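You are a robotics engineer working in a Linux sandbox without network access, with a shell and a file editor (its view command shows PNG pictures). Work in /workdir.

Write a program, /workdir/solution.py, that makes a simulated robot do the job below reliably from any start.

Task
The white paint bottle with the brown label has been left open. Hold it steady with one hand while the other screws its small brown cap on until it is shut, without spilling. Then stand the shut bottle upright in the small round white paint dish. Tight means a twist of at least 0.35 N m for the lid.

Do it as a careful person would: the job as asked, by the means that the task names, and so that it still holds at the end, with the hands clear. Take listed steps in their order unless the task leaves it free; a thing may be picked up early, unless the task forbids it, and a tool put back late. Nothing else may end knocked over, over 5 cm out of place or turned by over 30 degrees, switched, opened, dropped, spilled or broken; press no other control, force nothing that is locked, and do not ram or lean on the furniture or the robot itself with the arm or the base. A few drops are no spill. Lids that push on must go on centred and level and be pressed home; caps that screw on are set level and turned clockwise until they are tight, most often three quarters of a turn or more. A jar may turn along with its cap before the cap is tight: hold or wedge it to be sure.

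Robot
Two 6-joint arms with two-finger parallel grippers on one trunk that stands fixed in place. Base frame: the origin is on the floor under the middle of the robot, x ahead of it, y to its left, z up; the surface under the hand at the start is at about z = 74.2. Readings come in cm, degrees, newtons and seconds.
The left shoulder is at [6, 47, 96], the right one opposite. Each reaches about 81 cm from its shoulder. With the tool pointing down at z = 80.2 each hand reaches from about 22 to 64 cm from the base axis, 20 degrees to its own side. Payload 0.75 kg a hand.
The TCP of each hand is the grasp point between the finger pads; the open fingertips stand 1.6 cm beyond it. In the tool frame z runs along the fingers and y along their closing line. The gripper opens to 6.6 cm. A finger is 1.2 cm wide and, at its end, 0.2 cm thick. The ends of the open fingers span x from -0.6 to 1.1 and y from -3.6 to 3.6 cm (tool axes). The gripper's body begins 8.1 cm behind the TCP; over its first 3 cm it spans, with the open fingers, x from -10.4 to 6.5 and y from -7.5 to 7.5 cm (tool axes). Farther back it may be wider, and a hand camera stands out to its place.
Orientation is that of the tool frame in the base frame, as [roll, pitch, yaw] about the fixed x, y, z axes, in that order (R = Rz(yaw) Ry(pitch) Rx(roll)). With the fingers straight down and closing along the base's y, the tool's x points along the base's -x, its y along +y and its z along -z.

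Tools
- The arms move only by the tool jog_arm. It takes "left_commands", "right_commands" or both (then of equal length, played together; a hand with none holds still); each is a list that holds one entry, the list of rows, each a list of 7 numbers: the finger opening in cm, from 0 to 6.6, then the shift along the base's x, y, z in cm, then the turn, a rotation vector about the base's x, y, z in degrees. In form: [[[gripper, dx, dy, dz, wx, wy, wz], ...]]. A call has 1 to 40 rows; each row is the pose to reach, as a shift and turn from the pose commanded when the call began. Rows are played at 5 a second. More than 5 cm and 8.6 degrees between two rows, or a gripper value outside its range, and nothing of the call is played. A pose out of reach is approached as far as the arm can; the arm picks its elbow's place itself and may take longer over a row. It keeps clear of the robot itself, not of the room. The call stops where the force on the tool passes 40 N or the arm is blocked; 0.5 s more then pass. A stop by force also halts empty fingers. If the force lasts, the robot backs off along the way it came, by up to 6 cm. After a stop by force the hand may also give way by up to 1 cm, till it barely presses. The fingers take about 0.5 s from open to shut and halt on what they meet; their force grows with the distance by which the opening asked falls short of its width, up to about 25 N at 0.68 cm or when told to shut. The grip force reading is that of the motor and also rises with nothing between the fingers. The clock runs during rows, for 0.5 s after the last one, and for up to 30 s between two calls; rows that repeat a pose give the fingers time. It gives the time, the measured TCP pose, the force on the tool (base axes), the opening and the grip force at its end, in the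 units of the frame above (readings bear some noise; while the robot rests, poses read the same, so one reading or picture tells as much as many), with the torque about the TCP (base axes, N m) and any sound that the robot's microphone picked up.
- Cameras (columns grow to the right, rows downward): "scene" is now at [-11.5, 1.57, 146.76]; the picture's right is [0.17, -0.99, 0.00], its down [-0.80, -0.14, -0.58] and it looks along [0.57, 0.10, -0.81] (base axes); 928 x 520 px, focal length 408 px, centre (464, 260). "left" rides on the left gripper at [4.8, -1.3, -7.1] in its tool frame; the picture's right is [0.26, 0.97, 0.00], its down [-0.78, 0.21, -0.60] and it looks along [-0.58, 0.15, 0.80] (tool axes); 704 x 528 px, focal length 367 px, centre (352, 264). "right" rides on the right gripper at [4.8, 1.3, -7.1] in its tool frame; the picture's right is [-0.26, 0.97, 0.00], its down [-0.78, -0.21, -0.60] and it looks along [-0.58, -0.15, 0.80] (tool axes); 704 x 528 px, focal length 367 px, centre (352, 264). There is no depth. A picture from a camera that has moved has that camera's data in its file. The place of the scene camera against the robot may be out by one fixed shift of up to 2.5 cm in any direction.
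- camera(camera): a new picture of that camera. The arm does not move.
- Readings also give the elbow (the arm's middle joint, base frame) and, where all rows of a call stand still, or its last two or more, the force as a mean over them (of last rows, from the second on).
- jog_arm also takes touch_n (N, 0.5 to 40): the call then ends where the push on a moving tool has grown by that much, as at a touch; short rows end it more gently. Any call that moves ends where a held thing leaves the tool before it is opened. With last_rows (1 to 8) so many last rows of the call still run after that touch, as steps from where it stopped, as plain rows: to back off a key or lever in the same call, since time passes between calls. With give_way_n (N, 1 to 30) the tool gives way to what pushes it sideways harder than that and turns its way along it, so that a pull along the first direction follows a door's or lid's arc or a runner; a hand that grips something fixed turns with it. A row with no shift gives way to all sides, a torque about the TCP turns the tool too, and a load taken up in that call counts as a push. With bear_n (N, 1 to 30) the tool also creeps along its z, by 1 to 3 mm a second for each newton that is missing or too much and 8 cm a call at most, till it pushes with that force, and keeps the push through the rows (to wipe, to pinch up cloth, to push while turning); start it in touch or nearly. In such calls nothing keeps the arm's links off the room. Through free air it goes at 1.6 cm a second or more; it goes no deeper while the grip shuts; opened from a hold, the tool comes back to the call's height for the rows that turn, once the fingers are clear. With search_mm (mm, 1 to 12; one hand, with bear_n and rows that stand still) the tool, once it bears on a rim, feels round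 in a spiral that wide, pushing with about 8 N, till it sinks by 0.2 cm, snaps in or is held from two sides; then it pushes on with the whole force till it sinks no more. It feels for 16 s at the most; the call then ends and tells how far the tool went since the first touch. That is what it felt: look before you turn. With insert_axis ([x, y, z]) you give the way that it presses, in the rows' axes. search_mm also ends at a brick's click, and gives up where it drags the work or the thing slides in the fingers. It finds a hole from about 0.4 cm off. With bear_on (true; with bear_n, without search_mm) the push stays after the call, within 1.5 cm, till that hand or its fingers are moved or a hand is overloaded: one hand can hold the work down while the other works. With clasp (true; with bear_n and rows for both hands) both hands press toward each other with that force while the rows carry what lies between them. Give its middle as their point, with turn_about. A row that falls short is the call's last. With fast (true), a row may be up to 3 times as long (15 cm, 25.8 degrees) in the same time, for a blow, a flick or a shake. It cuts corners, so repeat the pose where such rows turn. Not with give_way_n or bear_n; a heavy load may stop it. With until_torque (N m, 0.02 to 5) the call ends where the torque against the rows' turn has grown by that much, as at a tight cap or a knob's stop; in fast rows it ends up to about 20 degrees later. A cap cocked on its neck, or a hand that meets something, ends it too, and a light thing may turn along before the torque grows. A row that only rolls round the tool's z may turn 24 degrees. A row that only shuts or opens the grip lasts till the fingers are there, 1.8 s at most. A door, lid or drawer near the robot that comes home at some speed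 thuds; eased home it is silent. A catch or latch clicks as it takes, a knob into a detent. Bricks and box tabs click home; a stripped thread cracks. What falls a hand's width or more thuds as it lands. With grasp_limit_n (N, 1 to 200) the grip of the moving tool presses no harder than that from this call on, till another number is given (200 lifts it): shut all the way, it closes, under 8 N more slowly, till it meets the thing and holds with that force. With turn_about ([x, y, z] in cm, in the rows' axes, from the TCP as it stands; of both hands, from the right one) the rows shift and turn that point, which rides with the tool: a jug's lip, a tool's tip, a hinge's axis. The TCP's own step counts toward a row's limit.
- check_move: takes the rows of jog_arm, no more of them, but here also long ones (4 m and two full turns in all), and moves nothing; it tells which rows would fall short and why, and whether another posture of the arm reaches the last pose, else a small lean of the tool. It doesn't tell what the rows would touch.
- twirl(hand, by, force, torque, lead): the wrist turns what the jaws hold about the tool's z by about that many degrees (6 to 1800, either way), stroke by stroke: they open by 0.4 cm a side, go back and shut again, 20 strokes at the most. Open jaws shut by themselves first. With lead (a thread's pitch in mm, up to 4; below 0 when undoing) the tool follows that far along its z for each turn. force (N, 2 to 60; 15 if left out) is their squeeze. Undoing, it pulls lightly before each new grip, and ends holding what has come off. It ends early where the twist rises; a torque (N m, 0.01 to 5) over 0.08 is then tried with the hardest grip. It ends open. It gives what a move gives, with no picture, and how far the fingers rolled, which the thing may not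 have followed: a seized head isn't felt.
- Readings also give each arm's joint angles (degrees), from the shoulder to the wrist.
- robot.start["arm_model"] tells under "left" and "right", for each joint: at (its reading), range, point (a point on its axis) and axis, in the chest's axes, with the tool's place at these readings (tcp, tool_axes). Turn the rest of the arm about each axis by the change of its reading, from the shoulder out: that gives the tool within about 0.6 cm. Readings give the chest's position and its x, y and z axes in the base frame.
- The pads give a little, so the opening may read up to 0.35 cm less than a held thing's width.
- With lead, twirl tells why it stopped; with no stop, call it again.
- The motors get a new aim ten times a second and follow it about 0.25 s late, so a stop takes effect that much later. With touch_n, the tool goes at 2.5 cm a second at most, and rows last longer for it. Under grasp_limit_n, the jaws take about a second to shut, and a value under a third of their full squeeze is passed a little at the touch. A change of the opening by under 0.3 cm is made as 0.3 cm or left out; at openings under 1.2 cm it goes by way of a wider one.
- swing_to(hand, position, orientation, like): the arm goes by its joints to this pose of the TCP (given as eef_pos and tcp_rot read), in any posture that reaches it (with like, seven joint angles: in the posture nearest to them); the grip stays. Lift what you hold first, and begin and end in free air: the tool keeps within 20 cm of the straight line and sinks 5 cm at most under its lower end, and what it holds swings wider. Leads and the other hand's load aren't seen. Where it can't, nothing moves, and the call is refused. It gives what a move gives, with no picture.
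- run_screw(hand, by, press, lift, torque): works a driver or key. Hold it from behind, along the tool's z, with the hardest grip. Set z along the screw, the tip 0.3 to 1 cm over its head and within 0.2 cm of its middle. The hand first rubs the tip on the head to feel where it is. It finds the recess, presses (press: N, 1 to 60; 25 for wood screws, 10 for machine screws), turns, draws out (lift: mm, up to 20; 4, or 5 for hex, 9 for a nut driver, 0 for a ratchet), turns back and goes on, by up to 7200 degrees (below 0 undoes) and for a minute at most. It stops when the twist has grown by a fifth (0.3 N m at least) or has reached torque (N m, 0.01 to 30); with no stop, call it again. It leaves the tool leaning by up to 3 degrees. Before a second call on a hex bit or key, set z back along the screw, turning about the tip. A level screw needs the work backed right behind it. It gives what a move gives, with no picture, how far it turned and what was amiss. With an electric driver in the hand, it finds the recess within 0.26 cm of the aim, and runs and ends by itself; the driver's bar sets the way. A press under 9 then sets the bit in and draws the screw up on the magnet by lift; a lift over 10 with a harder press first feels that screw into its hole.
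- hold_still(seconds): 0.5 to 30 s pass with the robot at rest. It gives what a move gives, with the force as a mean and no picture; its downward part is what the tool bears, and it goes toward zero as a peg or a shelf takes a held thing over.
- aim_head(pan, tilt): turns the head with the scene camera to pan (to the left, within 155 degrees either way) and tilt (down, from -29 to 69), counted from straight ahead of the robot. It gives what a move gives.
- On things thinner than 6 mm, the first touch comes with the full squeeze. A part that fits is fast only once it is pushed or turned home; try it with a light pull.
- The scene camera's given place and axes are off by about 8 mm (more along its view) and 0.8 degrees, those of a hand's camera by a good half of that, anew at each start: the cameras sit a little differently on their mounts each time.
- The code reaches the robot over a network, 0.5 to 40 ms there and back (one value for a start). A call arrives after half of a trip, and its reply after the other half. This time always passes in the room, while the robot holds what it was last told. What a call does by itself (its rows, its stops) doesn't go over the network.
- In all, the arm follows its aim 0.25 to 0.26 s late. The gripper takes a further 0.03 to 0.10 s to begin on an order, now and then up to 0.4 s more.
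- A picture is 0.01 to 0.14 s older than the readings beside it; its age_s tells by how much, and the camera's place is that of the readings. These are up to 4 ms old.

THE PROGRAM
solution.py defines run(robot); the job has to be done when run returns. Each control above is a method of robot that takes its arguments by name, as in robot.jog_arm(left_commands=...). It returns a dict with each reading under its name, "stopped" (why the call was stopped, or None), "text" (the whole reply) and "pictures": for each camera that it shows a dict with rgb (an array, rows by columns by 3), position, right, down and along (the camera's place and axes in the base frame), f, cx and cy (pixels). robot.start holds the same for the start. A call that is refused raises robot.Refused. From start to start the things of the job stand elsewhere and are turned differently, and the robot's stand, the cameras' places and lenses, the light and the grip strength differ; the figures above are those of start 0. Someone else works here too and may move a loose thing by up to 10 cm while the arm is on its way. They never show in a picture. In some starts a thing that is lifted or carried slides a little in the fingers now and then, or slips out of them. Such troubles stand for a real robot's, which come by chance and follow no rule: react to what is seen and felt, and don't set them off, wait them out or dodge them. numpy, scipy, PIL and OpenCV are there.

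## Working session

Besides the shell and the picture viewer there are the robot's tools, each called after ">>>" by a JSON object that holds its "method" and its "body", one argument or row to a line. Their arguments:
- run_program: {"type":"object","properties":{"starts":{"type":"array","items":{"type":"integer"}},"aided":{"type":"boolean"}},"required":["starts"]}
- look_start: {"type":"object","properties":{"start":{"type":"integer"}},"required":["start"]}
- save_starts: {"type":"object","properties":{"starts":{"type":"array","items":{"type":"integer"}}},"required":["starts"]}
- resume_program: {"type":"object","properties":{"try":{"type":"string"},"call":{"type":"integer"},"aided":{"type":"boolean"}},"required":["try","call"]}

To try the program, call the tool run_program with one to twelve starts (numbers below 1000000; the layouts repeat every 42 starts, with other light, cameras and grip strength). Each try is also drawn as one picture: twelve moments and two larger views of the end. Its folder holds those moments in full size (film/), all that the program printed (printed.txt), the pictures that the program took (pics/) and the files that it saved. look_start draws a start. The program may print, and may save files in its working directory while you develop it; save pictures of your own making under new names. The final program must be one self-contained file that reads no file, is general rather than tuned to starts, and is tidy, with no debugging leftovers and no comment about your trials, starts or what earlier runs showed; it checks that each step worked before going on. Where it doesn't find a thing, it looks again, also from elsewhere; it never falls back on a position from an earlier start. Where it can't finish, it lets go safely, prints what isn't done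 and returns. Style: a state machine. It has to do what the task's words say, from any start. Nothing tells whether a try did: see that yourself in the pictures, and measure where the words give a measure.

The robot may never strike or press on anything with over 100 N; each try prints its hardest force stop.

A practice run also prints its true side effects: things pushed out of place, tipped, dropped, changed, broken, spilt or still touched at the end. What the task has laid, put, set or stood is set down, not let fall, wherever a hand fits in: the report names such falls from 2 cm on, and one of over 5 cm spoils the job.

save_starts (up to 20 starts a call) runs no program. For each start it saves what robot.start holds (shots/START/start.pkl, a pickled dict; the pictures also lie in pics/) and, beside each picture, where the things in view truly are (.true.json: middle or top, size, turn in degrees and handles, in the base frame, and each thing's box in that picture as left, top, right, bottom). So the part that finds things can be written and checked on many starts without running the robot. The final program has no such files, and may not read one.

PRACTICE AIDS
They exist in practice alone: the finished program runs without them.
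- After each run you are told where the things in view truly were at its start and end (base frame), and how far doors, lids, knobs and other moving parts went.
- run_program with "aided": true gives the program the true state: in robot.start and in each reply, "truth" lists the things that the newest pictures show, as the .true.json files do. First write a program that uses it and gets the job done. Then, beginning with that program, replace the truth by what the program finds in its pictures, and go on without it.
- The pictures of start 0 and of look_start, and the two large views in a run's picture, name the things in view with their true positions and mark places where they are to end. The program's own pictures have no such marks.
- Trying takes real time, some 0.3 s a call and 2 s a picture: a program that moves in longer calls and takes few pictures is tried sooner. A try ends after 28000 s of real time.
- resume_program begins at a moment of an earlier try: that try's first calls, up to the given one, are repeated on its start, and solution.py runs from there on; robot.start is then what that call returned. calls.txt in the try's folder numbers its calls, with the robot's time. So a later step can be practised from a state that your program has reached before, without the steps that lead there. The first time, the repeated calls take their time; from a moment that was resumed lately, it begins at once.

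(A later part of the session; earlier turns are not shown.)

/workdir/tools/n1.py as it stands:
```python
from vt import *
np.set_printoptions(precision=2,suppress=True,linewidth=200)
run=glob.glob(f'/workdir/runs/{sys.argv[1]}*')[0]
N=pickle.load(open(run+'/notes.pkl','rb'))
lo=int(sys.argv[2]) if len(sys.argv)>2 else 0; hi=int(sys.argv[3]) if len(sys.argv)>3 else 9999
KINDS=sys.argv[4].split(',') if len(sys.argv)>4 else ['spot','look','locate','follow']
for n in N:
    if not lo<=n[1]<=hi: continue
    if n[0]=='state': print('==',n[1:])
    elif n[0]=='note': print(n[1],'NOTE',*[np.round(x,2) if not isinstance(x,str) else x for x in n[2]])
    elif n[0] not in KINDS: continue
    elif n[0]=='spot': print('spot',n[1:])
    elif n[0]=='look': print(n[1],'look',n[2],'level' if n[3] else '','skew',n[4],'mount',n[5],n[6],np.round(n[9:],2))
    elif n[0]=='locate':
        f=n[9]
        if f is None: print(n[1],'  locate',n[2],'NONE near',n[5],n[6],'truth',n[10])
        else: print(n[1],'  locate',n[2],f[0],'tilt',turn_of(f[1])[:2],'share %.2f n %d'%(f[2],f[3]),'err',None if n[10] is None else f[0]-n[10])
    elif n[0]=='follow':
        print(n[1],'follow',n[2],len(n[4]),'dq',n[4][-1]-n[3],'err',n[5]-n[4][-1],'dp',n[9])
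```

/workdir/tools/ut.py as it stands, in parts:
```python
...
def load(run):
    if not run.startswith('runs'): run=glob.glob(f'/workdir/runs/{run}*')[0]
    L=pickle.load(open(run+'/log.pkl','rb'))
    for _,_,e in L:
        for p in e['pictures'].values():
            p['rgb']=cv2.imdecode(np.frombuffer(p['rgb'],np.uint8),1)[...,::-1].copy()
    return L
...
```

```bash
cd /workdir/tools && cat > t5.py <<'EOF'
from vt import *
np.set_printoptions(precision=1,suppress=True,linewidth=250)
L=load(sys.argv[1]); side=sys.argv[4]
for i in range(int(sys.argv[2]),min(int(sys.argv[3]),len(L))):
    n,kw,e=L[i]; T={t['name']:t for t in e.get('truth') or []}
    if n=='camera':
        print(i,'cam',kw['camera'],[(k[:3],T[k]['centre'],T[k]['tilt']) for k in ('sepia wash bottle','lid') if k in T]); continue
    if side+'_commands' in kw:
        print(i,e['clock'],len(kw[side+'_commands'][0]),np.array(e[side+'_eef_pos']),np.array(e[side+'_tcp_rot']),'gap',e[side+'_finger_gap'],e[side+'_grip_force'],np.array(e[side+'_force']),e['stopped'] or '',[l for l in e['text'].split('\n') if 'sound' in l])
EOF
python3 t5.py 020_start0 118 150 right; python3 t5.py 020_start19 140 160 right
```

```text
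118 217.5 4 [38.3 -6.4 91.9] [-179.8   -2.9 -128.3] gap 6.6 0.0 [-2.6 -3.2 -3.5]  []
119 218.8 4 [38.3 -6.4 91.9] [-179.8   -2.9 -128.3] gap 6.6 0.0 [ -8.5 -10.2  -5.4]  []
120 cam right [('sep', [38.0, -5.7, 82.6], 0), ('lid', [38.0, -5.7, 90.6], 0)]
121 220.8 5 [38.3 -6.4 92. ] [-179.8   -2.9 -128.3] gap 3.23 24.9 [-6.7 -9.1  0.1]  []
122 223.6 13 [38.4 -6.4 95. ] [-179.8   -2.8 -128.7] gap 0.0 19.6 [ 0.  -0.3  0.2] stopped in row 10 (right hand): the held thing left the tool; the commanded pose is now the measured one []
123 225.5 5 [38.4 -6.4 94.9] [-179.7   -2.7 -128.7] gap 6.57 0.0 [ 9.2 11.4  4.1]  []
124 228.7 13 [ 38.4  -6.3 102.8] [-179.8   -1.2 -128.4] gap 6.57 0.0 [-3.5 -5.1 -4.9]  []
125 232.7 17 [ 27.9 -30.7 107.9] [-179.1   14.6 -141.2] gap 6.57 0.1 [-0.6 -0.7  1.7]  []
130 cam scene [('sep', [37.8, -5.9, 82.6], 0), ('lid', [37.8, -5.9, 90.6], 0)]
133 cam left [('sep', [37.8, -5.9, 82.6], 0), ('lid', [37.8, -5.9, 90.6], 0)]
135 cam scene [('sep', [37.8, -5.9, 82.6], 0), ('lid', [37.8, -5.9, 90.6], 0)]
137 cam left [('sep', [37.8, -5.9, 82.6], 0), ('lid', [37.8, -5.9, 90.6], 0)]
138 255.4 16 [36.6 -7.4 99.7] [-179.8   -3.8 -127.6] gap 6.57 0.1 [4.3 5.  4.2]  []
139 cam right [('sep', [37.8, -5.9, 82.6], 0), ('lid', [37.8, -5.9, 90.6], 0)]
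140 259.4 16 [37.9 -6.8 93.2] [-179.7   -3.9 -128.5] gap 6.57 0.0 [2.3 3.5 0.5]  []
141 260.9 5 [38.  -6.8 93.2] [-179.6   -3.8 -128.4] gap 6.57 0.2 [12.9 15.5  3.4]  []
142 262.5 5 [38.  -6.8 93.3] [-179.7   -3.5 -128.4] gap 6.57 0.0 [13.3 16.6  2.8]  []
143 264.3 6 [38.1 -6.6 93.6] [-179.7   -2.6 -128.4] gap 6.57 0.0 [13.5 17.   3.1]  []
144 cam right [('sep', [37.8, -5.9, 82.6], 0), ('lid', [37.8, -5.9, 90.6], 0)]
145 266.4 7 [38.  -6.6 91.8] [-179.5   -3.2 -128.3] gap 6.57 0.2 [-5.2 -6.4 -4.6]  []
146 267.7 4 [38.1 -6.6 91.8] [-179.5   -3.1 -128.3] gap 6.57 0.0 [-1.4 -3.3 -3. ]  []
147 cam right [('sep', [37.8, -5.9, 82.6], 0), ('lid', [37.8, -5.9, 90.6], 0)]
148 269.8 5 [38.1 -6.6 91.8] [-179.5   -3.1 -128.3] gap 3.23 25.1 [-6.2 -8.9  0.7]  []
149 273.0 13 [38.1 -6.5 94.4] [-179.5   -3.7 -128.4] gap 3.23 24.6 [ 3.9  4.8 -5.2]  []
140 267.3 20 [42.5 -7.9 95. ] [-179.5   -0.8 -132.2] gap 0.0 21.2 [-1.  -1.7 -1.7] stopped in row 10 (right hand): the held thing left the tool; the commanded pose is now the measured one []
141 269.3 5 [42.5 -7.9 95. ] [-179.5   -0.8 -132.2] gap 6.6 0.0 [-3.3 -3.2 -2.2]  []
142 272.5 13 [ 42.4  -7.9 103.3] [-179.9    0.6 -135.7] gap 6.6 0.1 [-5.4 -6.3 -3.9]  []
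143 276.5 17 [ 27.8 -30.6 108.6] [ 179.6   17.  -144.7] gap 6.6 0.1 [ 0.1 -1.3  5.1]  []
148 cam scene [('sep', [39.9, -6.1, 82.6], 0), ('lid', [39.9, -6.1, 90.6], 0)]
151 cam left [('sep', [39.9, -6.1, 82.6], 0), ('lid', [39.9, -6.1, 90.6], 0)]
153 cam scene [('sep', [39.9, -6.1, 82.6], 0), ('lid', [39.9, -6.1, 90.6], 0)]
155 cam left [('sep', [39.9, -6.1, 82.6], 0), ('lid', [39.9, -6.1, 90.6], 0)]
156 300.7 17 [38.6 -7.  99.7] [-179.8    0.4 -131.3] gap 6.6 0.0 [7.8 9.  4.2]  []
157 cam right [('sep', [39.9, -6.1, 82.6], 0), ('lid', [39.9, -6.1, 90.6], 0)]
158 304.8 17 [39.7 -6.6 93.3] [-179.8   -1.7 -131.5] gap 6.6 0.0 [-10.7 -12.7  -5.2]  []
159 306.4 5 [39.7 -6.4 93.2] [ 179.8   -1.3 -132.9] gap 6.6 0.0 [-1.5 -0.6 -2.4]  []
```

```bash
cd /workdir/tools && python3 l1.py 020_start7:88:bottle 020_start16:74:bottle 020_start7:116:cap:cap 020_start7:165:bottle 020_start19:155:dish 020_start7:170:dish; python3 n1.py 020_start29 43 86 follow | cut -c1-150 | head -30;  python3 n1.py 020_start7 82 88 look,locate | cut -c1-150; python3 n1.py 020_start16 68 74 look,locate | cut -c1-150
```

```text
020_start7:88:bottle None near [43.09 -8.96 74.16] cands [array([43.49, -9.36, 74.56]), array([42.69, -8.16, 74.56]), array([ 44.69, -11.36,  73.76])]
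   direct [43.28 -9.13 73.68] 0.8333333333333334 45
020_start16:74:bottle None near [45.26 -8.27 74.69] cands [array([42.86, -7.47, 75.49]), array([44.86, -8.67, 75.49]), array([44.86, -9.87, 75.09])]
   direct [44.32 -8.84 74.53] 0.875 49
020_start7:116:cap:cap (array([43.49, -9.77, 90.55]), np.float64(0.45), 36) near [43.5  -9.65 90.56] cands [array([43.6 , -9.7 , 90.96]), array([44.2 , -9.55, 89.76]), array([ 42.85, -10.6 ,  91.36])]
020_start7:165:bottle (array([ 28.27, -14.03,  78.01]), np.float64(0.65625), 42) near [ 28.28 -14.26  77.16] cands [array([ 28.63, -15.11,  77.16]), array([ 28.33, -14.21,  77.96]), array([ 29.08, -16.01,  76.36])]
020_start19:155:dish (array([ 46.53, -10.16,  74.91]), np.float64(0.48333333333333334), 29) near [ 47.45 -17.58  74.2 ] cands [array([ 47.45, -10.58,  73.8 ]), array([ 46.45, -10.08,  75.  ]), array([ 43.95, -10.58,  73.8 ])]
020_start7:170:dish (array([ 28.16, -13.96,  74.24]), np.float64(0.5333333333333333), 32) near [ 28.32 -14.33  73.87] cands []
44 NOTE offset [-0.37  0.86 19.88] [-0.37  0.86 19.88] tilt [-1.49 -1.21] 37 40
45 follow left 7 dq [-0.    5.34 -7.2   0.22  3.72  0.32] err [-0.14 -0.61  0.63  0.27 -0.2  -0.44] dp [0.04 0.14 0.31]
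46 follow left 2 dq [ 0.08  0.33  0.    0.   -0.4   0.  ] err [-0.02  0.15  0.    0.21 -0.28 -0.28] dp [ 0.   -0.08 -0.12]
47 follow left 1 dq [-0.03 -0.15  0.    0.    0.28  0.  ] err [-0.17  0.09  0.65 -0.11 -0.37 -0.22] dp [ 0.17  0.19 -0.5 ]
48 follow left 2 dq [ 0.28  0.19 -1.28 -0.37  0.98  0.94] err [-0.09 -0.14  0.75  0.07 -0.57  0.06] dp [ 0.05  0.1  -0.26]
49 follow left 1 dq [ 0.07 -0.19  0.    0.   -0.16  0.  ] err [-0.05  0.16 -0.32 -0.1  -0.09  0.1 ] dp [ 0.13 -0.07  0.07]
50 follow left 2 dq [ 0.07 -0.01  0.    0.    0.41  0.  ] err [ 0.16  0.05 -0.67  0.    0.24  0.01] dp [-0.11 -0.2   0.38]
51 follow left 2 dq [-0.16  0.24  0.    0.    0.41  0.  ] err [ 0.09  0.97 -1.29 -0.01  0.61  0.19] dp [-0.01 -0.19 -0.35]
52 follow left 3 dq [-0.08 -0.39  0.    0.    0.6   0.  ] err [ 0.09  0.34 -0.48 -0.    0.19 -0.  ] dp [-0.06 -0.11 -0.1 ]
53 follow left 1 dq [-0.09 -0.12  0.    0.    0.26  0.  ] err [ 0.05 -0.03 -0.74  0.11  0.63 -0.1 ] dp [-0.07 -0.08  0.44]
55 NOTE offset [-0.04 -0.15 18.4 ] [-0.07 -0.1  18.4 ] tilt [0.76 0.85] 36 43
56 follow left 3 dq [-0.06 -1.14  4.41 -0.11 -4.32 -0.49] err [-0.04  0.    0.61  0.   -0.38 -0.22] dp [ 0.01  0.1  -0.37]
57 follow left 1 dq [ 0.05 -0.27  0.    0.   -0.23  0.  ] err [ 0.13  0.26 -0.3  -0.1   0.23  0.32] dp [-0.11 -0.08 -0.14]
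58 follow left 1 dq [-0.12 -0.13  0.    0.    0.07  0.  ] err [ 0.01  0.1   0.09 -0.02  0.24  0.19] dp [-0.05  0.09 -0.23]
59 follow left 2 dq [-0.01 -0.14  0.    0.   -0.33  0.  ] err [ 0.01 -0.05 -0.01  0.12 -0.2   0.  ] dp [-0.01 -0.08  0.11]
60 follow left 1 dq [-0.04  0.05  0.    0.    0.21  0.  ] err [ 0.02 -0.05  0.01  0.22  0.01 -0.09] dp [-0.07 -0.03  0.05]
61 follow left 1 dq [-0.07  0.04  0.    0.   -0.02  0.  ] err [ 0.06 -0.05  0.18 -0.   -0.01 -0.  ] dp [-0.08  0.01 -0.07]
62 follow left 1 dq [-0.05 -0.03  0.    0.   -0.16  0.  ] err [ 0.07 -0.15  0.22 -0.21 -0.42  0.4 ] dp [ 0.   -0.06  0.1 ]
63 follow left 1 dq [-0.02  0.05  0.    0.    0.19  0.  ] err [ 0.   -0.05 -0.19  0.11  0.32 -0.1 ] dp [-0.04  0.01  0.14]
64 follow left 1 dq [-0.03  0.14  0.    0.   -0.12  0.  ] err [-0.13 -0.16  0.45 -0.02 -0.32 -0.2 ] dp [ 0.12  0.11 -0.07]
66 NOTE offset [ 0.12  0.09 17.41] [ 0.15  0.05 17.41] tilt [-0.58 -0.39] 34 39
67 follow left 1 dq [ 0.13  0.19  0.    0.   -0.05  0.  ] err [-0.02 -0.17  0.14 -0.09 -0.11 -0.  ] dp [0.04 0.03 0.13]
68 follow left 1 dq [ 0.04  0.11  0.    0.   -0.04  0.  ] err [-0.   -0.1   0.01 -0.1  -0.06  0.19] dp [ 0.03 -0.    0.13]
69 follow left 1 dq [0.02 0.1  0.   0.   0.05 0.  ] err [-0.01 -0.09 -0.6  -0.02  0.45  0.07] dp [ 0.04 -0.06  0.45]
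70 follow left 2 dq [0.01 0.35 0.   0.   0.15 0.  ] err [-0.01 -0.2   0.09  0.12  0.05  0.03] dp [-0.03  0.02  0.17]
71 follow left 1 dq [-0.02  0.16  0.    0.   -0.14  0.  ] err [ 0.01 -0.15  0.   -0.   -0.06 -0.03] dp [ 0.   -0.03  0.2 ]
72 follow left 1 dq [-0.01  0.15  0.    0.    0.06  0.  ] err [ 0.01 -0.16  0.79  0.   -0.54  0.03] dp [-0.05  0.08 -0.28]
73 follow left 1 dq [-0.01 -0.19  0.    0.   -0.26  0.  ] err [ 0.03  0.18 -0.17 -0.2  -0.12  0.09] dp [ 0.05 -0.06 -0.07]
74 follow left 1 dq [ 0.02 -0.11  0.    0.    0.29  0.  ] err [ 0.05  0.03  0.09 -0.07 -0.4   0.13] dp [ 0.   -0.09 -0.02]
75 follow left 2 dq [-0.03 -0.07  0.    0.    0.31  0.  ] err [ 0.02  0.04  0.1   0.07 -0.3  -0.02] dp [-0.02 -0.06 -0.06]
== (82, 'hold_bottle', 150.3)
86 look left level skew [ 0.75 -1.35 -1.18] mount [0.1  0.03 0.22] [-0.29  0.22  0.31] [0.97]
86   locate bottle [43.09 -8.96 74.16] tilt [-0. -0.] share 0.78 n 50 err [-0.21  0.14 -0.04]
88 look left level skew [ 0.61 -1.35 -1.79] mount [0.1  0.03 0.22] [-0.29  0.22  0.31] [0.97]
88   locate bottle NONE near [43.09 -8.96 74.16] 12 truth [43.3 -9.1 74.2]
== (88, 'let_go', 161.4)
== (68, 'hold_bottle', 134.5)
72 look left level skew [0.93 0.91 0.86] mount [ 0.34 -0.28 -0.63] [ 0.06  0.19 -0.04] [0.97]
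72   locate bottle [45.26 -8.27 74.69] tilt [-0. -0.] share 0.80 n 51 err [-0.14 -0.17  0.49]
74 look left level skew [-1.97  0.94  1.08] mount [ 0.34 -0.28 -0.63] [ 0.06  0.19 -0.04] [0.97]
74   locate bottle NONE near [45.26 -8.27 74.69] 12 truth [45.4 -8.1 74.2]
== (74, 'let_go', 145.7)
```

View /workdir/view/a.png

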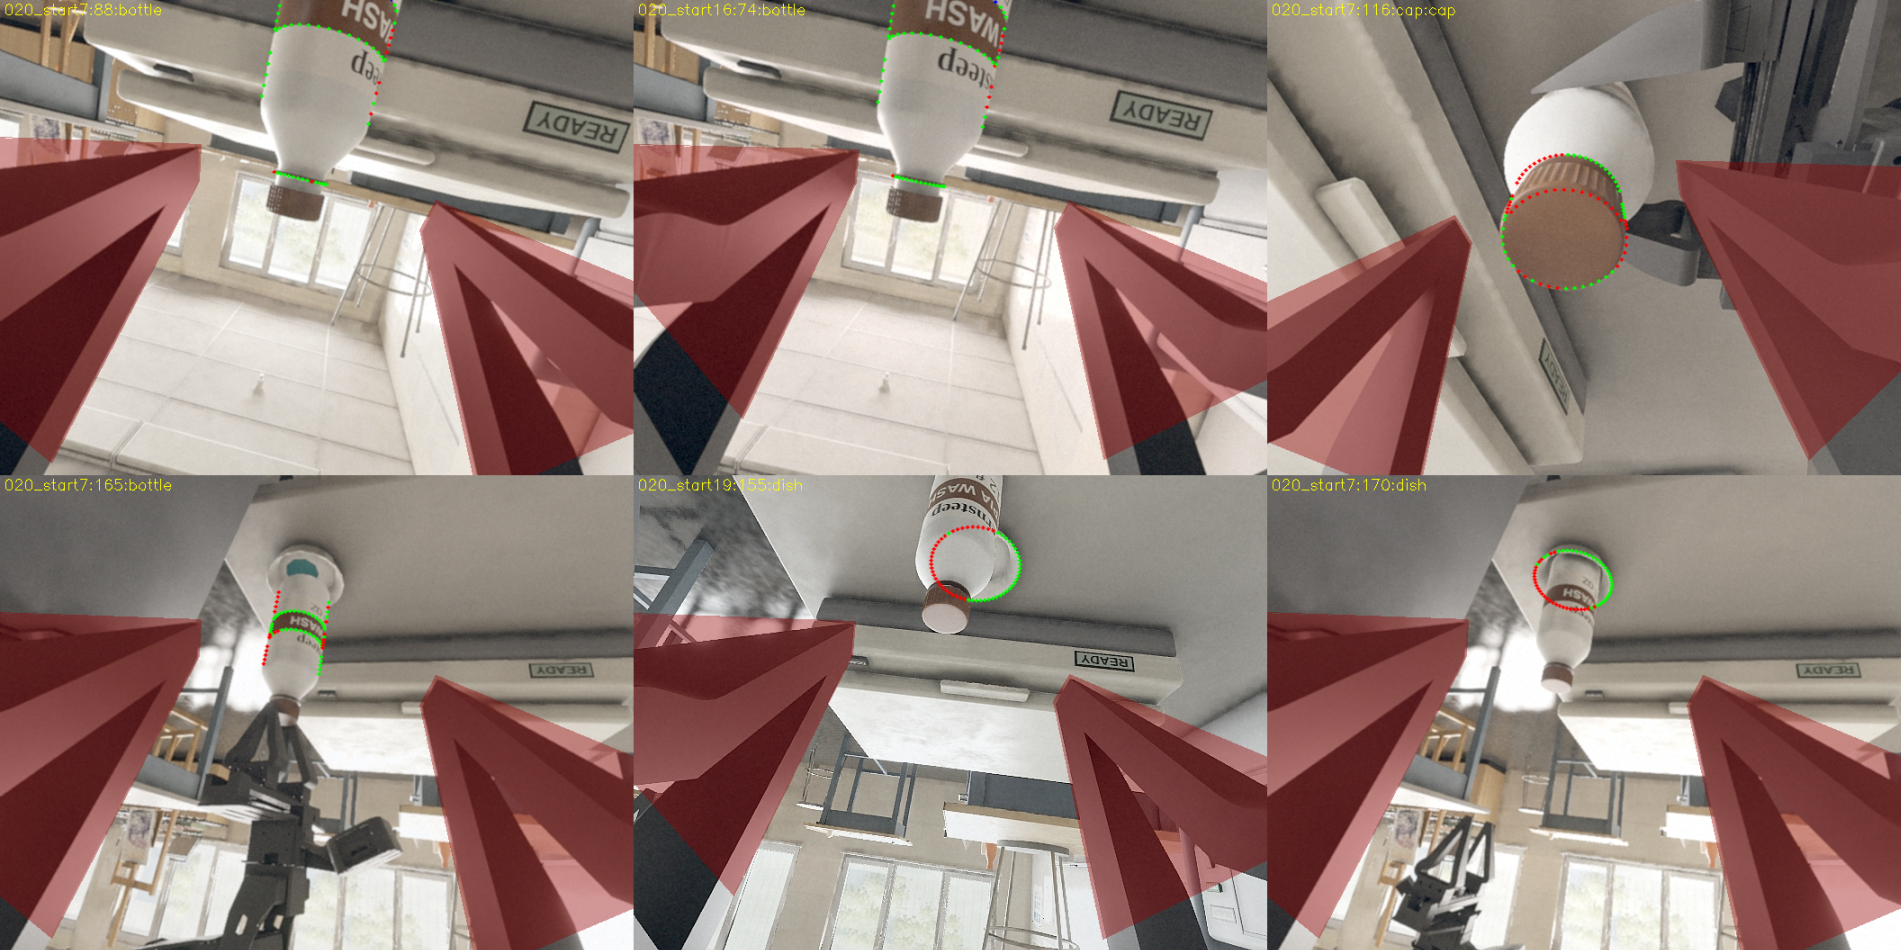

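```bash
cd /workdir && cat src/a_head.py src/b_vision.py
```

```text
"""Screw the cap on the paint bottle and stand the bottle in the paint dish.

The left hand brings the bottle to a spot that both arms reach, sets the cap on its neck and
holds it; the right hand screws the cap tight and lifts the bottle into the dish. All things
are found in pictures, and every grasp is steered by the camera of the hand that makes it.
Lengths are in cm and angles in degrees, in the base frame unless a name says otherwise.
"""
from collections import namedtuple

import cv2
import numpy as np
from scipy.ndimage import map_coordinates
from scipy.optimize import least_squares
from scipy.spatial.transform import Rotation

UP = np.array([0., 0., 1.])
TABLE = 74.2

BOTTLE_RADIUS, BOTTLE_HEIGHT = 3.17, 16.8
CAP_RADIUS, CAP_HEIGHT = 1.7, 1.6
DISH_RADIUS, DISH_HEIGHT, DISH_FLOOR = 4.96, 2.3, .6

OPEN = 6.6
WRIST_TO_TCP = 20.
FINGER_END, FINGER_CORNER = np.array([0, 0, 1.15]), np.array([.96, 0, 1.15])    # in the tool frame
SAFE_HEIGHT = TABLE + 26
PLATFORM_FRONT = 18.


class Setback(Exception):
    """A step did not work; it may be tried again."""


# ---------------------------------------------------------------- geometry

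def unit(vector):
    return vector / np.maximum(np.linalg.norm(vector, axis=-1, keepdims=True), 1e-9)


def turn(rotation_vector):
    return cv2.Rodrigues(np.radians(np.asarray(rotation_vector, float)))[0]


def turn_of(matrix):
    return Rotation.from_matrix(matrix).as_rotvec(degrees=True)


def axes_of(roll_pitch_yaw):
    roll, pitch, yaw = roll_pitch_yaw
    return turn([0, 0, yaw]) @ turn([0, pitch, 0]) @ turn([roll, 0, 0])


def squared_up(columns):
    """The rotation matrix nearest to three rounded axes."""
    left, _, right = np.linalg.svd(np.column_stack(columns))
    return left @ right


def at_height(point, z):
    return np.array([point[0], point[1], z], float)


def level_distance(a, b):
    return np.linalg.norm(np.asarray(a)[..., :2] - np.asarray(b)[..., :2], axis=-1)


def angle_between(a, b):
    return np.degrees(np.arccos(np.clip(unit(a) @ unit(b), -1, 1)))


def pitched(pitch):
    """Where 'up' lies in the tool frame when the fingers point this far below level."""
    return np.array([-np.cos(np.radians(pitch)), 0., -np.sin(np.radians(pitch))])


# ---------------------------------------------------------------- pictures

class View:
    """A picture together with the place and axes of its camera."""

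    def __init__(self, picture, origin, axes):
        self.origin, self.axes = origin, axes
        self.focal, self.centre = picture['f'], np.array([picture['cx'], picture['cy']]) - .5
        self.gray = cv2.cvtColor(np.ascontiguousarray(picture['rgb']), cv2.COLOR_RGB2GRAY)
        colour = cv2.GaussianBlur(picture['rgb'].astype(np.float32), (0, 0), .8)
        self.tones = np.sqrt(colour)
        self.light = self.tones.mean(axis=2)
        redness = np.log((colour[..., 0] + 6) / (colour[..., 1] + 6))
        redness -= np.median(redness)
        self.brown = np.clip((redness - .06) / .18, 0, 1)
        self.teal = np.clip((-redness - .2) / .2, 0, 1)
        self.clear = np.ones(self.gray.shape, np.float32)

    def project(self, points):
        local = (points - self.origin) @ self.axes
        return self.centre + self.focal * local[..., :2] / np.maximum(local[..., 2:], .05)

    def blank_out(self, corners):
        """Leave out of account what lies behind the hull of these points."""
        hull = cv2.convexHull(np.clip(self.project(corners), -3000, 3000).astype(np.int32))
        cv2.fillConvexPoly(self.clear, hull, 0)


def sample(image, pixels):
    return map_coordinates(image, [pixels[..., 1], pixels[..., 0]], order=1)


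class Outline:
    """Points on the edges of a model: place, direction along and across the edge, and what lies inside."""

    def __init__(self):
        self.points, self.along, self.outward = np.zeros((3, 0, 3))
        self.kinds = np.zeros(0, str)

    def add(self, points, along, outward, kind):
        self.points = np.vstack([self.points, points])
        self.along = np.vstack([self.along, np.broadcast_to(along, points.shape)])
        self.outward = np.vstack([self.outward, np.broadcast_to(outward, points.shape)])
        self.kinds = np.r_[self.kinds, [kind] * len(points)]

    def arc(self, eye, radius, z, first, last, kind, outward=None, count=16):
        """Part of a circle round the model's axis, in degrees from the side that faces the eye."""
        radial = round_axis(eye, np.linspace(first, last, count))
        self.add(radius * radial + z * UP, np.cross(UP, radial), radial if outward is None else outward, kind)

    def flanks(self, eye, lower, upper, kind, count=6):
        """The two silhouette lines of the cone between two (radius, z) pairs."""
        angle = grazing_angle(eye, lower, upper)
        if angle < 150:
            for radial in round_axis(eye, np.array([-angle, angle])):
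                start, end = lower[0] * radial + lower[1] * UP, upper[0] * radial + upper[1] * UP
                self.add(np.linspace(start, end, count), unit(end - start), radial, kind)


def round_axis(eye, angles):
    angles = np.radians(angles) + np.arctan2(eye[1], eye[0])
    return np.column_stack([np.cos(angles), np.sin(angles), np.zeros(len(angles))])


def grazing_angle(eye, lower, upper):
    slope = (upper[0] - lower[0]) / (upper[1] - lower[1])
    return np.degrees(np.arccos(np.clip((lower[0] + slope * (eye[2] - lower[1])) / np.hypot(eye[0], eye[1]), -1, 1)))


def project_outline(view, outline, origin, axes):
    """The outline's pixels and its outward normals in the picture."""
    pixels, ahead, aside = (view.project(origin + (outline.points + .01 * step) @ axes.T)
                            for step in (0, outline.along, outline.outward))
    normals = unit(ahead - pixels)[:, ::-1] * [1, -1]
    return pixels, normals * np.sign(((aside - pixels) * normals).sum(axis=1, keepdims=True))


def find_edges(view, pixels, normals, kinds, span):
    """For each outline point the nearest fitting edge along its normal, and whether there is one."""
    offsets = np.arange(-span - 2.5, span + 2.6, .5)
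    line = pixels[:, None] + offsets[:, None] * normals[:, None]
    tones = np.stack([sample(view.tones[..., k], line) for k in range(3)], axis=-1)
    strength = np.linalg.norm(tones[:, 6:-2] - tones[:, 2:-6], axis=-1)
    brown, light = sample(view.brown, line), tones.mean(axis=-1)
    browner, lighter = brown[:, :-8] - brown[:, 8:], light[:, :-8] - light[:, 8:]
    kinds = kinds[:, None]
    suits = np.clip(np.select([kinds == 'brown', kinds == 'light'], [3 * browner - .3, lighter], -lighter), 0, 1)
    peak = (strength[:, 1:-1] >= strength[:, :-2]) & (strength[:, 1:-1] > strength[:, 2:])
    score = peak * (np.sqrt(strength) * suits)[:, 1:-1] * np.exp(-.5 * (offsets[5:-5] / span) ** 2)
    rows, best = np.arange(len(pixels)), score.argmax(axis=1)
    before, at, after = (strength[rows, best + k] for k in range(3))
    shift = offsets[5:-5][best] + .25 * (after - before) / np.maximum(2 * at - before - after, 1e-6)
    visible = sample(view.clear, line).min(axis=1) > .5
    return pixels + np.clip(shift, -span, span)[:, None] * normals, visible & (score[rows, best] > .3), visible


Fit = namedtuple('Fit', 'place axes share count')


def fit_outline(view, outline_for, place, axes, place_slack, turn_slack, spans=(10, 6, 3, 2)):
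    """Shift and turn a model till its outline lies on the picture's edges.

    The slacks say how far the first guess may be out. The result tells which share of the
    visible outline points, and how many, found their edge."""
    slack = np.r_[np.broadcast_to(place_slack, 3), np.broadcast_to(turn_slack, 3)]
    change = np.zeros(6)

    def placed(change):
        return place + change[:3] * slack[:3], turn(change[3:] * slack[3:]) @ axes

    for span in spans:
        origin, frame = placed(change)
        outline = outline_for((view.origin - origin) @ frame)
        pixels, normals = project_outline(view, outline, origin, frame)
        edges, found, visible = find_edges(view, pixels, normals, outline.kinds, span)

        def misfit(change):
            origin, frame = placed(change)
            gaps = ((view.project(origin + outline.points @ frame.T) - edges) * normals).sum(axis=1)
            return np.r_[gaps[found], change]
        result = least_squares(misfit, change, loss=edge_loss(6), f_scale=span / 3, max_nfev=20)
        change = result.x
    count = int((np.abs(result.fun[:-6]) < 1).sum())
    return Fit(*placed(change), count / max(visible.sum(), 1), count)


def edge_loss(priors):
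    """Cauchy's loss for edges, and plain squares for the last terms, which hold on to the first guess."""
    def loss(squares):
        terms = np.array([np.log1p(squares), 1 / (1 + squares), -1 / (1 + squares) ** 2])
        terms[:, -priors:] = [squares[-priors:], np.ones(priors), np.zeros(priors)]
        return terms
    return loss


def edge_planes(view):
    """For each straight edge in the picture, the normal of its plane through the camera, and a weight."""
    segments = cv2.createLineSegmentDetector().detect(view.gray)[0]
    segments = np.zeros((0, 2, 2)) if segments is None else segments.reshape(-1, 2, 2)
    lengths = np.linalg.norm(segments[:, 0] - segments[:, 1], axis=1)
    keep = (lengths > 22) & (sample(view.clear, segments.mean(axis=1)) > .5)
    rays = np.dstack([(segments[keep] - view.centre) / view.focal, np.ones((keep.sum(), 2))])
    return unit(np.cross(rays[:, 0], rays[:, 1])) @ view.axes.T, np.minimum(lengths[keep], 120) / 60


def room_turn(view, room, guesses, slack):
    """The turn of the camera that makes the picture's straight edges run along the room's three directions."""
    planes, weights = edge_planes(view)

    def misfit(correction):
        return np.degrees(np.abs(planes @ turn(correction).T @ room).min(axis=1))

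    def agreement(correction):
        return np.exp(-(misfit(correction) / .7) ** 2) @ weights - .1 * np.sum((correction / slack) ** 2)
    correction = max(guesses, key=agreement)
    for width in (.7, .4, .25):
        correction = least_squares(lambda c: np.r_[misfit(c) * weights, .25 * c / slack], correction,
                                   loss=edge_loss(3), f_scale=width).x
    return correction


def grid(*ranges):
    return np.stack(np.meshgrid(*ranges), axis=-1).reshape(-1, len(ranges))


def best_apart(places, scores, count, distance):
    """Up to `count` of the best places that keep this distance from each other."""
    chosen = []
    while len(places) and len(chosen) < count:
        chosen.append(places[scores.argmax()])
        apart = np.linalg.norm(places - chosen[-1], axis=1) > distance
        places, scores = places[apart], scores[apart]
    return chosen


# ---------------------------------------------------------------- models of the things

BAND = (5.55, 8.06)
RING_RADIUS, RING = 1.68, (15.05, 15.23)
NECK_RADIUS, MOUTH_RADIUS = 1.4, 1.265


def bottle_outline(eye):
    outline = Outline()
    front = max(grazing_angle(eye, (BOTTLE_RADIUS, 0), (BOTTLE_RADIUS, 1)) - 12, 1)
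    outline.arc(eye, BOTTLE_RADIUS, BAND[0], -front, front, 'brown', -UP)
    outline.arc(eye, BOTTLE_RADIUS, BAND[1], -front, front, 'brown', UP)
    outline.flanks(eye, (BOTTLE_RADIUS, BAND[0] + .3), (BOTTLE_RADIUS, BAND[1] - .3), 'brown')
    outline.flanks(eye, (BOTTLE_RADIUS, 1), (BOTTLE_RADIUS, 4), 'light', 5)
    outline.flanks(eye, (BOTTLE_RADIUS, 9), (BOTTLE_RADIUS, 11.3), 'light', 5)
    if np.linalg.norm(eye - RING[1] * UP) < 30:
        if eye[2] > RING[1]:
            outline.arc(eye, RING_RADIUS, RING[0], -70, 70, 'brown', -UP)
        else:
            outline.arc(eye, RING_RADIUS, RING[1], -70, 70, 'dark', UP)
    return outline


def neck_outline(eye):
    outline = Outline()
    outline.arc(eye, RING_RADIUS, RING[0], -80, 80, 'brown', count=24)
    outline.arc(eye, NECK_RADIUS, RING[1], -70, 70, 'brown', -round_axis(eye, np.linspace(-70, 70, 16)))
    outline.arc(eye, MOUTH_RADIUS, BOTTLE_HEIGHT, -172, 172, 'dark', count=24)
    return outline


def cap_outline(eye, foot=0.):
    outline = Outline()
    side = grazing_angle(eye, (CAP_RADIUS, 0), (CAP_RADIUS, 1))
    outline.arc(eye, CAP_RADIUS, foot, 5 - side, side - 5, 'brown', count=24)
    outline.arc(eye, CAP_RADIUS - .05, CAP_HEIGHT, side + 5, 355 - side, 'brown', count=24)
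    outline.arc(eye, CAP_RADIUS - .05, CAP_HEIGHT, 15 - side, side - 15, 'brown', UP)
    outline.flanks(eye, (CAP_RADIUS, .15), (CAP_RADIUS, CAP_HEIGHT - .2), 'brown', 8)
    return outline


def mounted_cap_outline(eye):
    """From above, the brown of a cap on the bottle runs on into the brown ring under it."""
    return cap_outline(eye, -.4)


def dish_outline(eye):
    outline = Outline()
    outline.arc(eye, DISH_RADIUS, DISH_HEIGHT, -177, 177, 'light', count=60)
    return outline


def finger_lines(gap, side):
    """The tip's far corner and near corner, and the edges that run back from them, in the tool frame."""
    return (np.array([0., side * gap / 2, 1.15]), np.array([-.359, side * .098, -1]),
            np.array([.96, side * (gap / 2 + .22), 1.15]), np.array([.203, side * .425, -1]))


def finger_outline(gap):
    outline, back = Outline(), np.linspace(.25, 3.2, 16)[:, None]
    for side in (-1, 1):
        far, far_edge, near, near_edge = finger_lines(gap, side)
        outline.add(far + back * far_edge, far_edge, [-1, 0, 0], 'dark')
        outline.add(near + .8 * back * near_edge, near_edge, [1, 0, 0], 'dark')
        outline.add(far + np.linspace(.2, .8, 5)[:, None] * [1, 0, 0], [1, 0, 0], [0, -side, 0], 'dark')
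    return outline


def finger_hull(gap, side):
    far, far_edge, near, near_edge = finger_lines(gap, side)
    inward = np.array([0, -.05 * side, .05])
    return np.array([far + inward, near + inward + [.1, -.2 * side, 0], far + 6 * far_edge + inward,
                     near + 5 * near_edge + [.15, 0, 0], [2.8, side * gap / 2, -4.5], [2.8, side * (gap / 2 + 2.5), -4.5]])


def ring_of(radius, heights, first, last, count=7):
    """Points round a model's axis, whose x points to the eye."""
    flat = radius * round_axis([1, 0], np.linspace(first, last, count))
    return np.vstack([flat + z * UP for z in heights])


Model = namedtuple('Model', 'name radius height outline pattern')

NECK = Model('neck', BOTTLE_RADIUS, BOTTLE_HEIGHT, neck_outline, [
    ('brown', 1, ring_of(1.56, (15.15,), -80, 80, 13)),
    ('brown', -.5, ring_of(1.38, (15.8,), -60, 60)), ('brown', -.5, ring_of(2.1, (14.3,), -70, 70))])
BOTTLE = Model('bottle', BOTTLE_RADIUS, BOTTLE_HEIGHT, bottle_outline, [
    ('brown', 1, ring_of(3.15, (6.1, 6.8, 7.5), -66, 66)), ('brown', -1, ring_of(3.15, (4.7, 8.9), -66, 66)),
    ('brown', -.5, ring_of(3.9, (6.5, 7.5), -90, 90, 2)), ('brown', .3, ring_of(1.6, (15.1,), -75, 75, 11)),
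    ('light', .1, ring_of(2.4, (3, 10.5, 12), -90, 90, 3)), ('light', -.1, ring_of(4, (3, 10.5, 12), -90, 90, 2))])
CAP = Model('cap', CAP_RADIUS, CAP_HEIGHT, cap_outline, [
    ('brown', .6, ring_of(1.55, (.45, .8, 1.15), -70, 70)), ('brown', .4, ring_of(1.15, (1.5,), 0, 324, 10)),
    ('brown', -.6, ring_of(2.3, (-.1,), -90, 90, 9)), ('brown', -.6, ring_of(2.3, (1.7,), 90, 270, 9))])
MOUNTED_CAP = CAP._replace(outline=mounted_cap_outline)
DISH = Model('dish', DISH_RADIUS, DISH_HEIGHT, dish_outline, [
    ('teal', .5, ring_of(1, (.6,), 0, 300, 6)),
    ('light', .15, ring_of(4.55, (2.3,), 0, 345, 24)), ('light', -.15, ring_of(5.5, (2.3,), 0, 345, 24))])


def hull_of(model, place, margin=0.):
    return place + ring_of(model.radius + margin, (0, model.height + margin), 0, 330, 12)


def likely_places(view, model, near, spread, rise):
    """The places round `near` where the picture's colours suit the model best."""
    step = np.clip(spread / 30, .15, .5)
    flat, heights = np.arange(-spread, spread + .01, step), np.arange(-rise, rise + .01, .4)
    places = near + grid(flat, flat, heights)
    facing = unit((view.origin - places) * [1, 1, 0])
    frames = np.stack([facing, np.cross(UP, facing), np.broadcast_to(UP, facing.shape)], axis=1)
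    score = np.zeros(len(places))
    for colour, weight, points in model.pattern:
        pixels = view.project(places[:, None] + points @ frames)
        seen = sample(view.clear, pixels)
        values = sample(getattr(view, colour), pixels) * seen
        if colour == 'light':
            values += (1 - seen) * np.median(view.light)
        score += weight * values.mean(axis=1)
    return best_apart(places[score > .2], score[score > .2], 3, 1.2)


def locate(view, model, near, spread, rise=.8, tilt=.01):
    """Fit the model to the picture within `spread` of a place and `rise` of its height; None if it is not there."""
    fits = []
    for place in likely_places(view, model, near, spread, rise) + [near]:
        distance = np.linalg.norm(place + model.height / 2 * UP - view.origin)
        fits.append(fit_outline(view, model.outline, place, np.eye(3), max(1, distance / 25), (tilt, tilt, .01),
                                spans=(max(3, .35 * view.focal / distance), 3, 3, 2)))
    return max((fit for fit in fits if fit.share > .4 and fit.count >= 20), key=lambda fit: fit.count, default=None)
```

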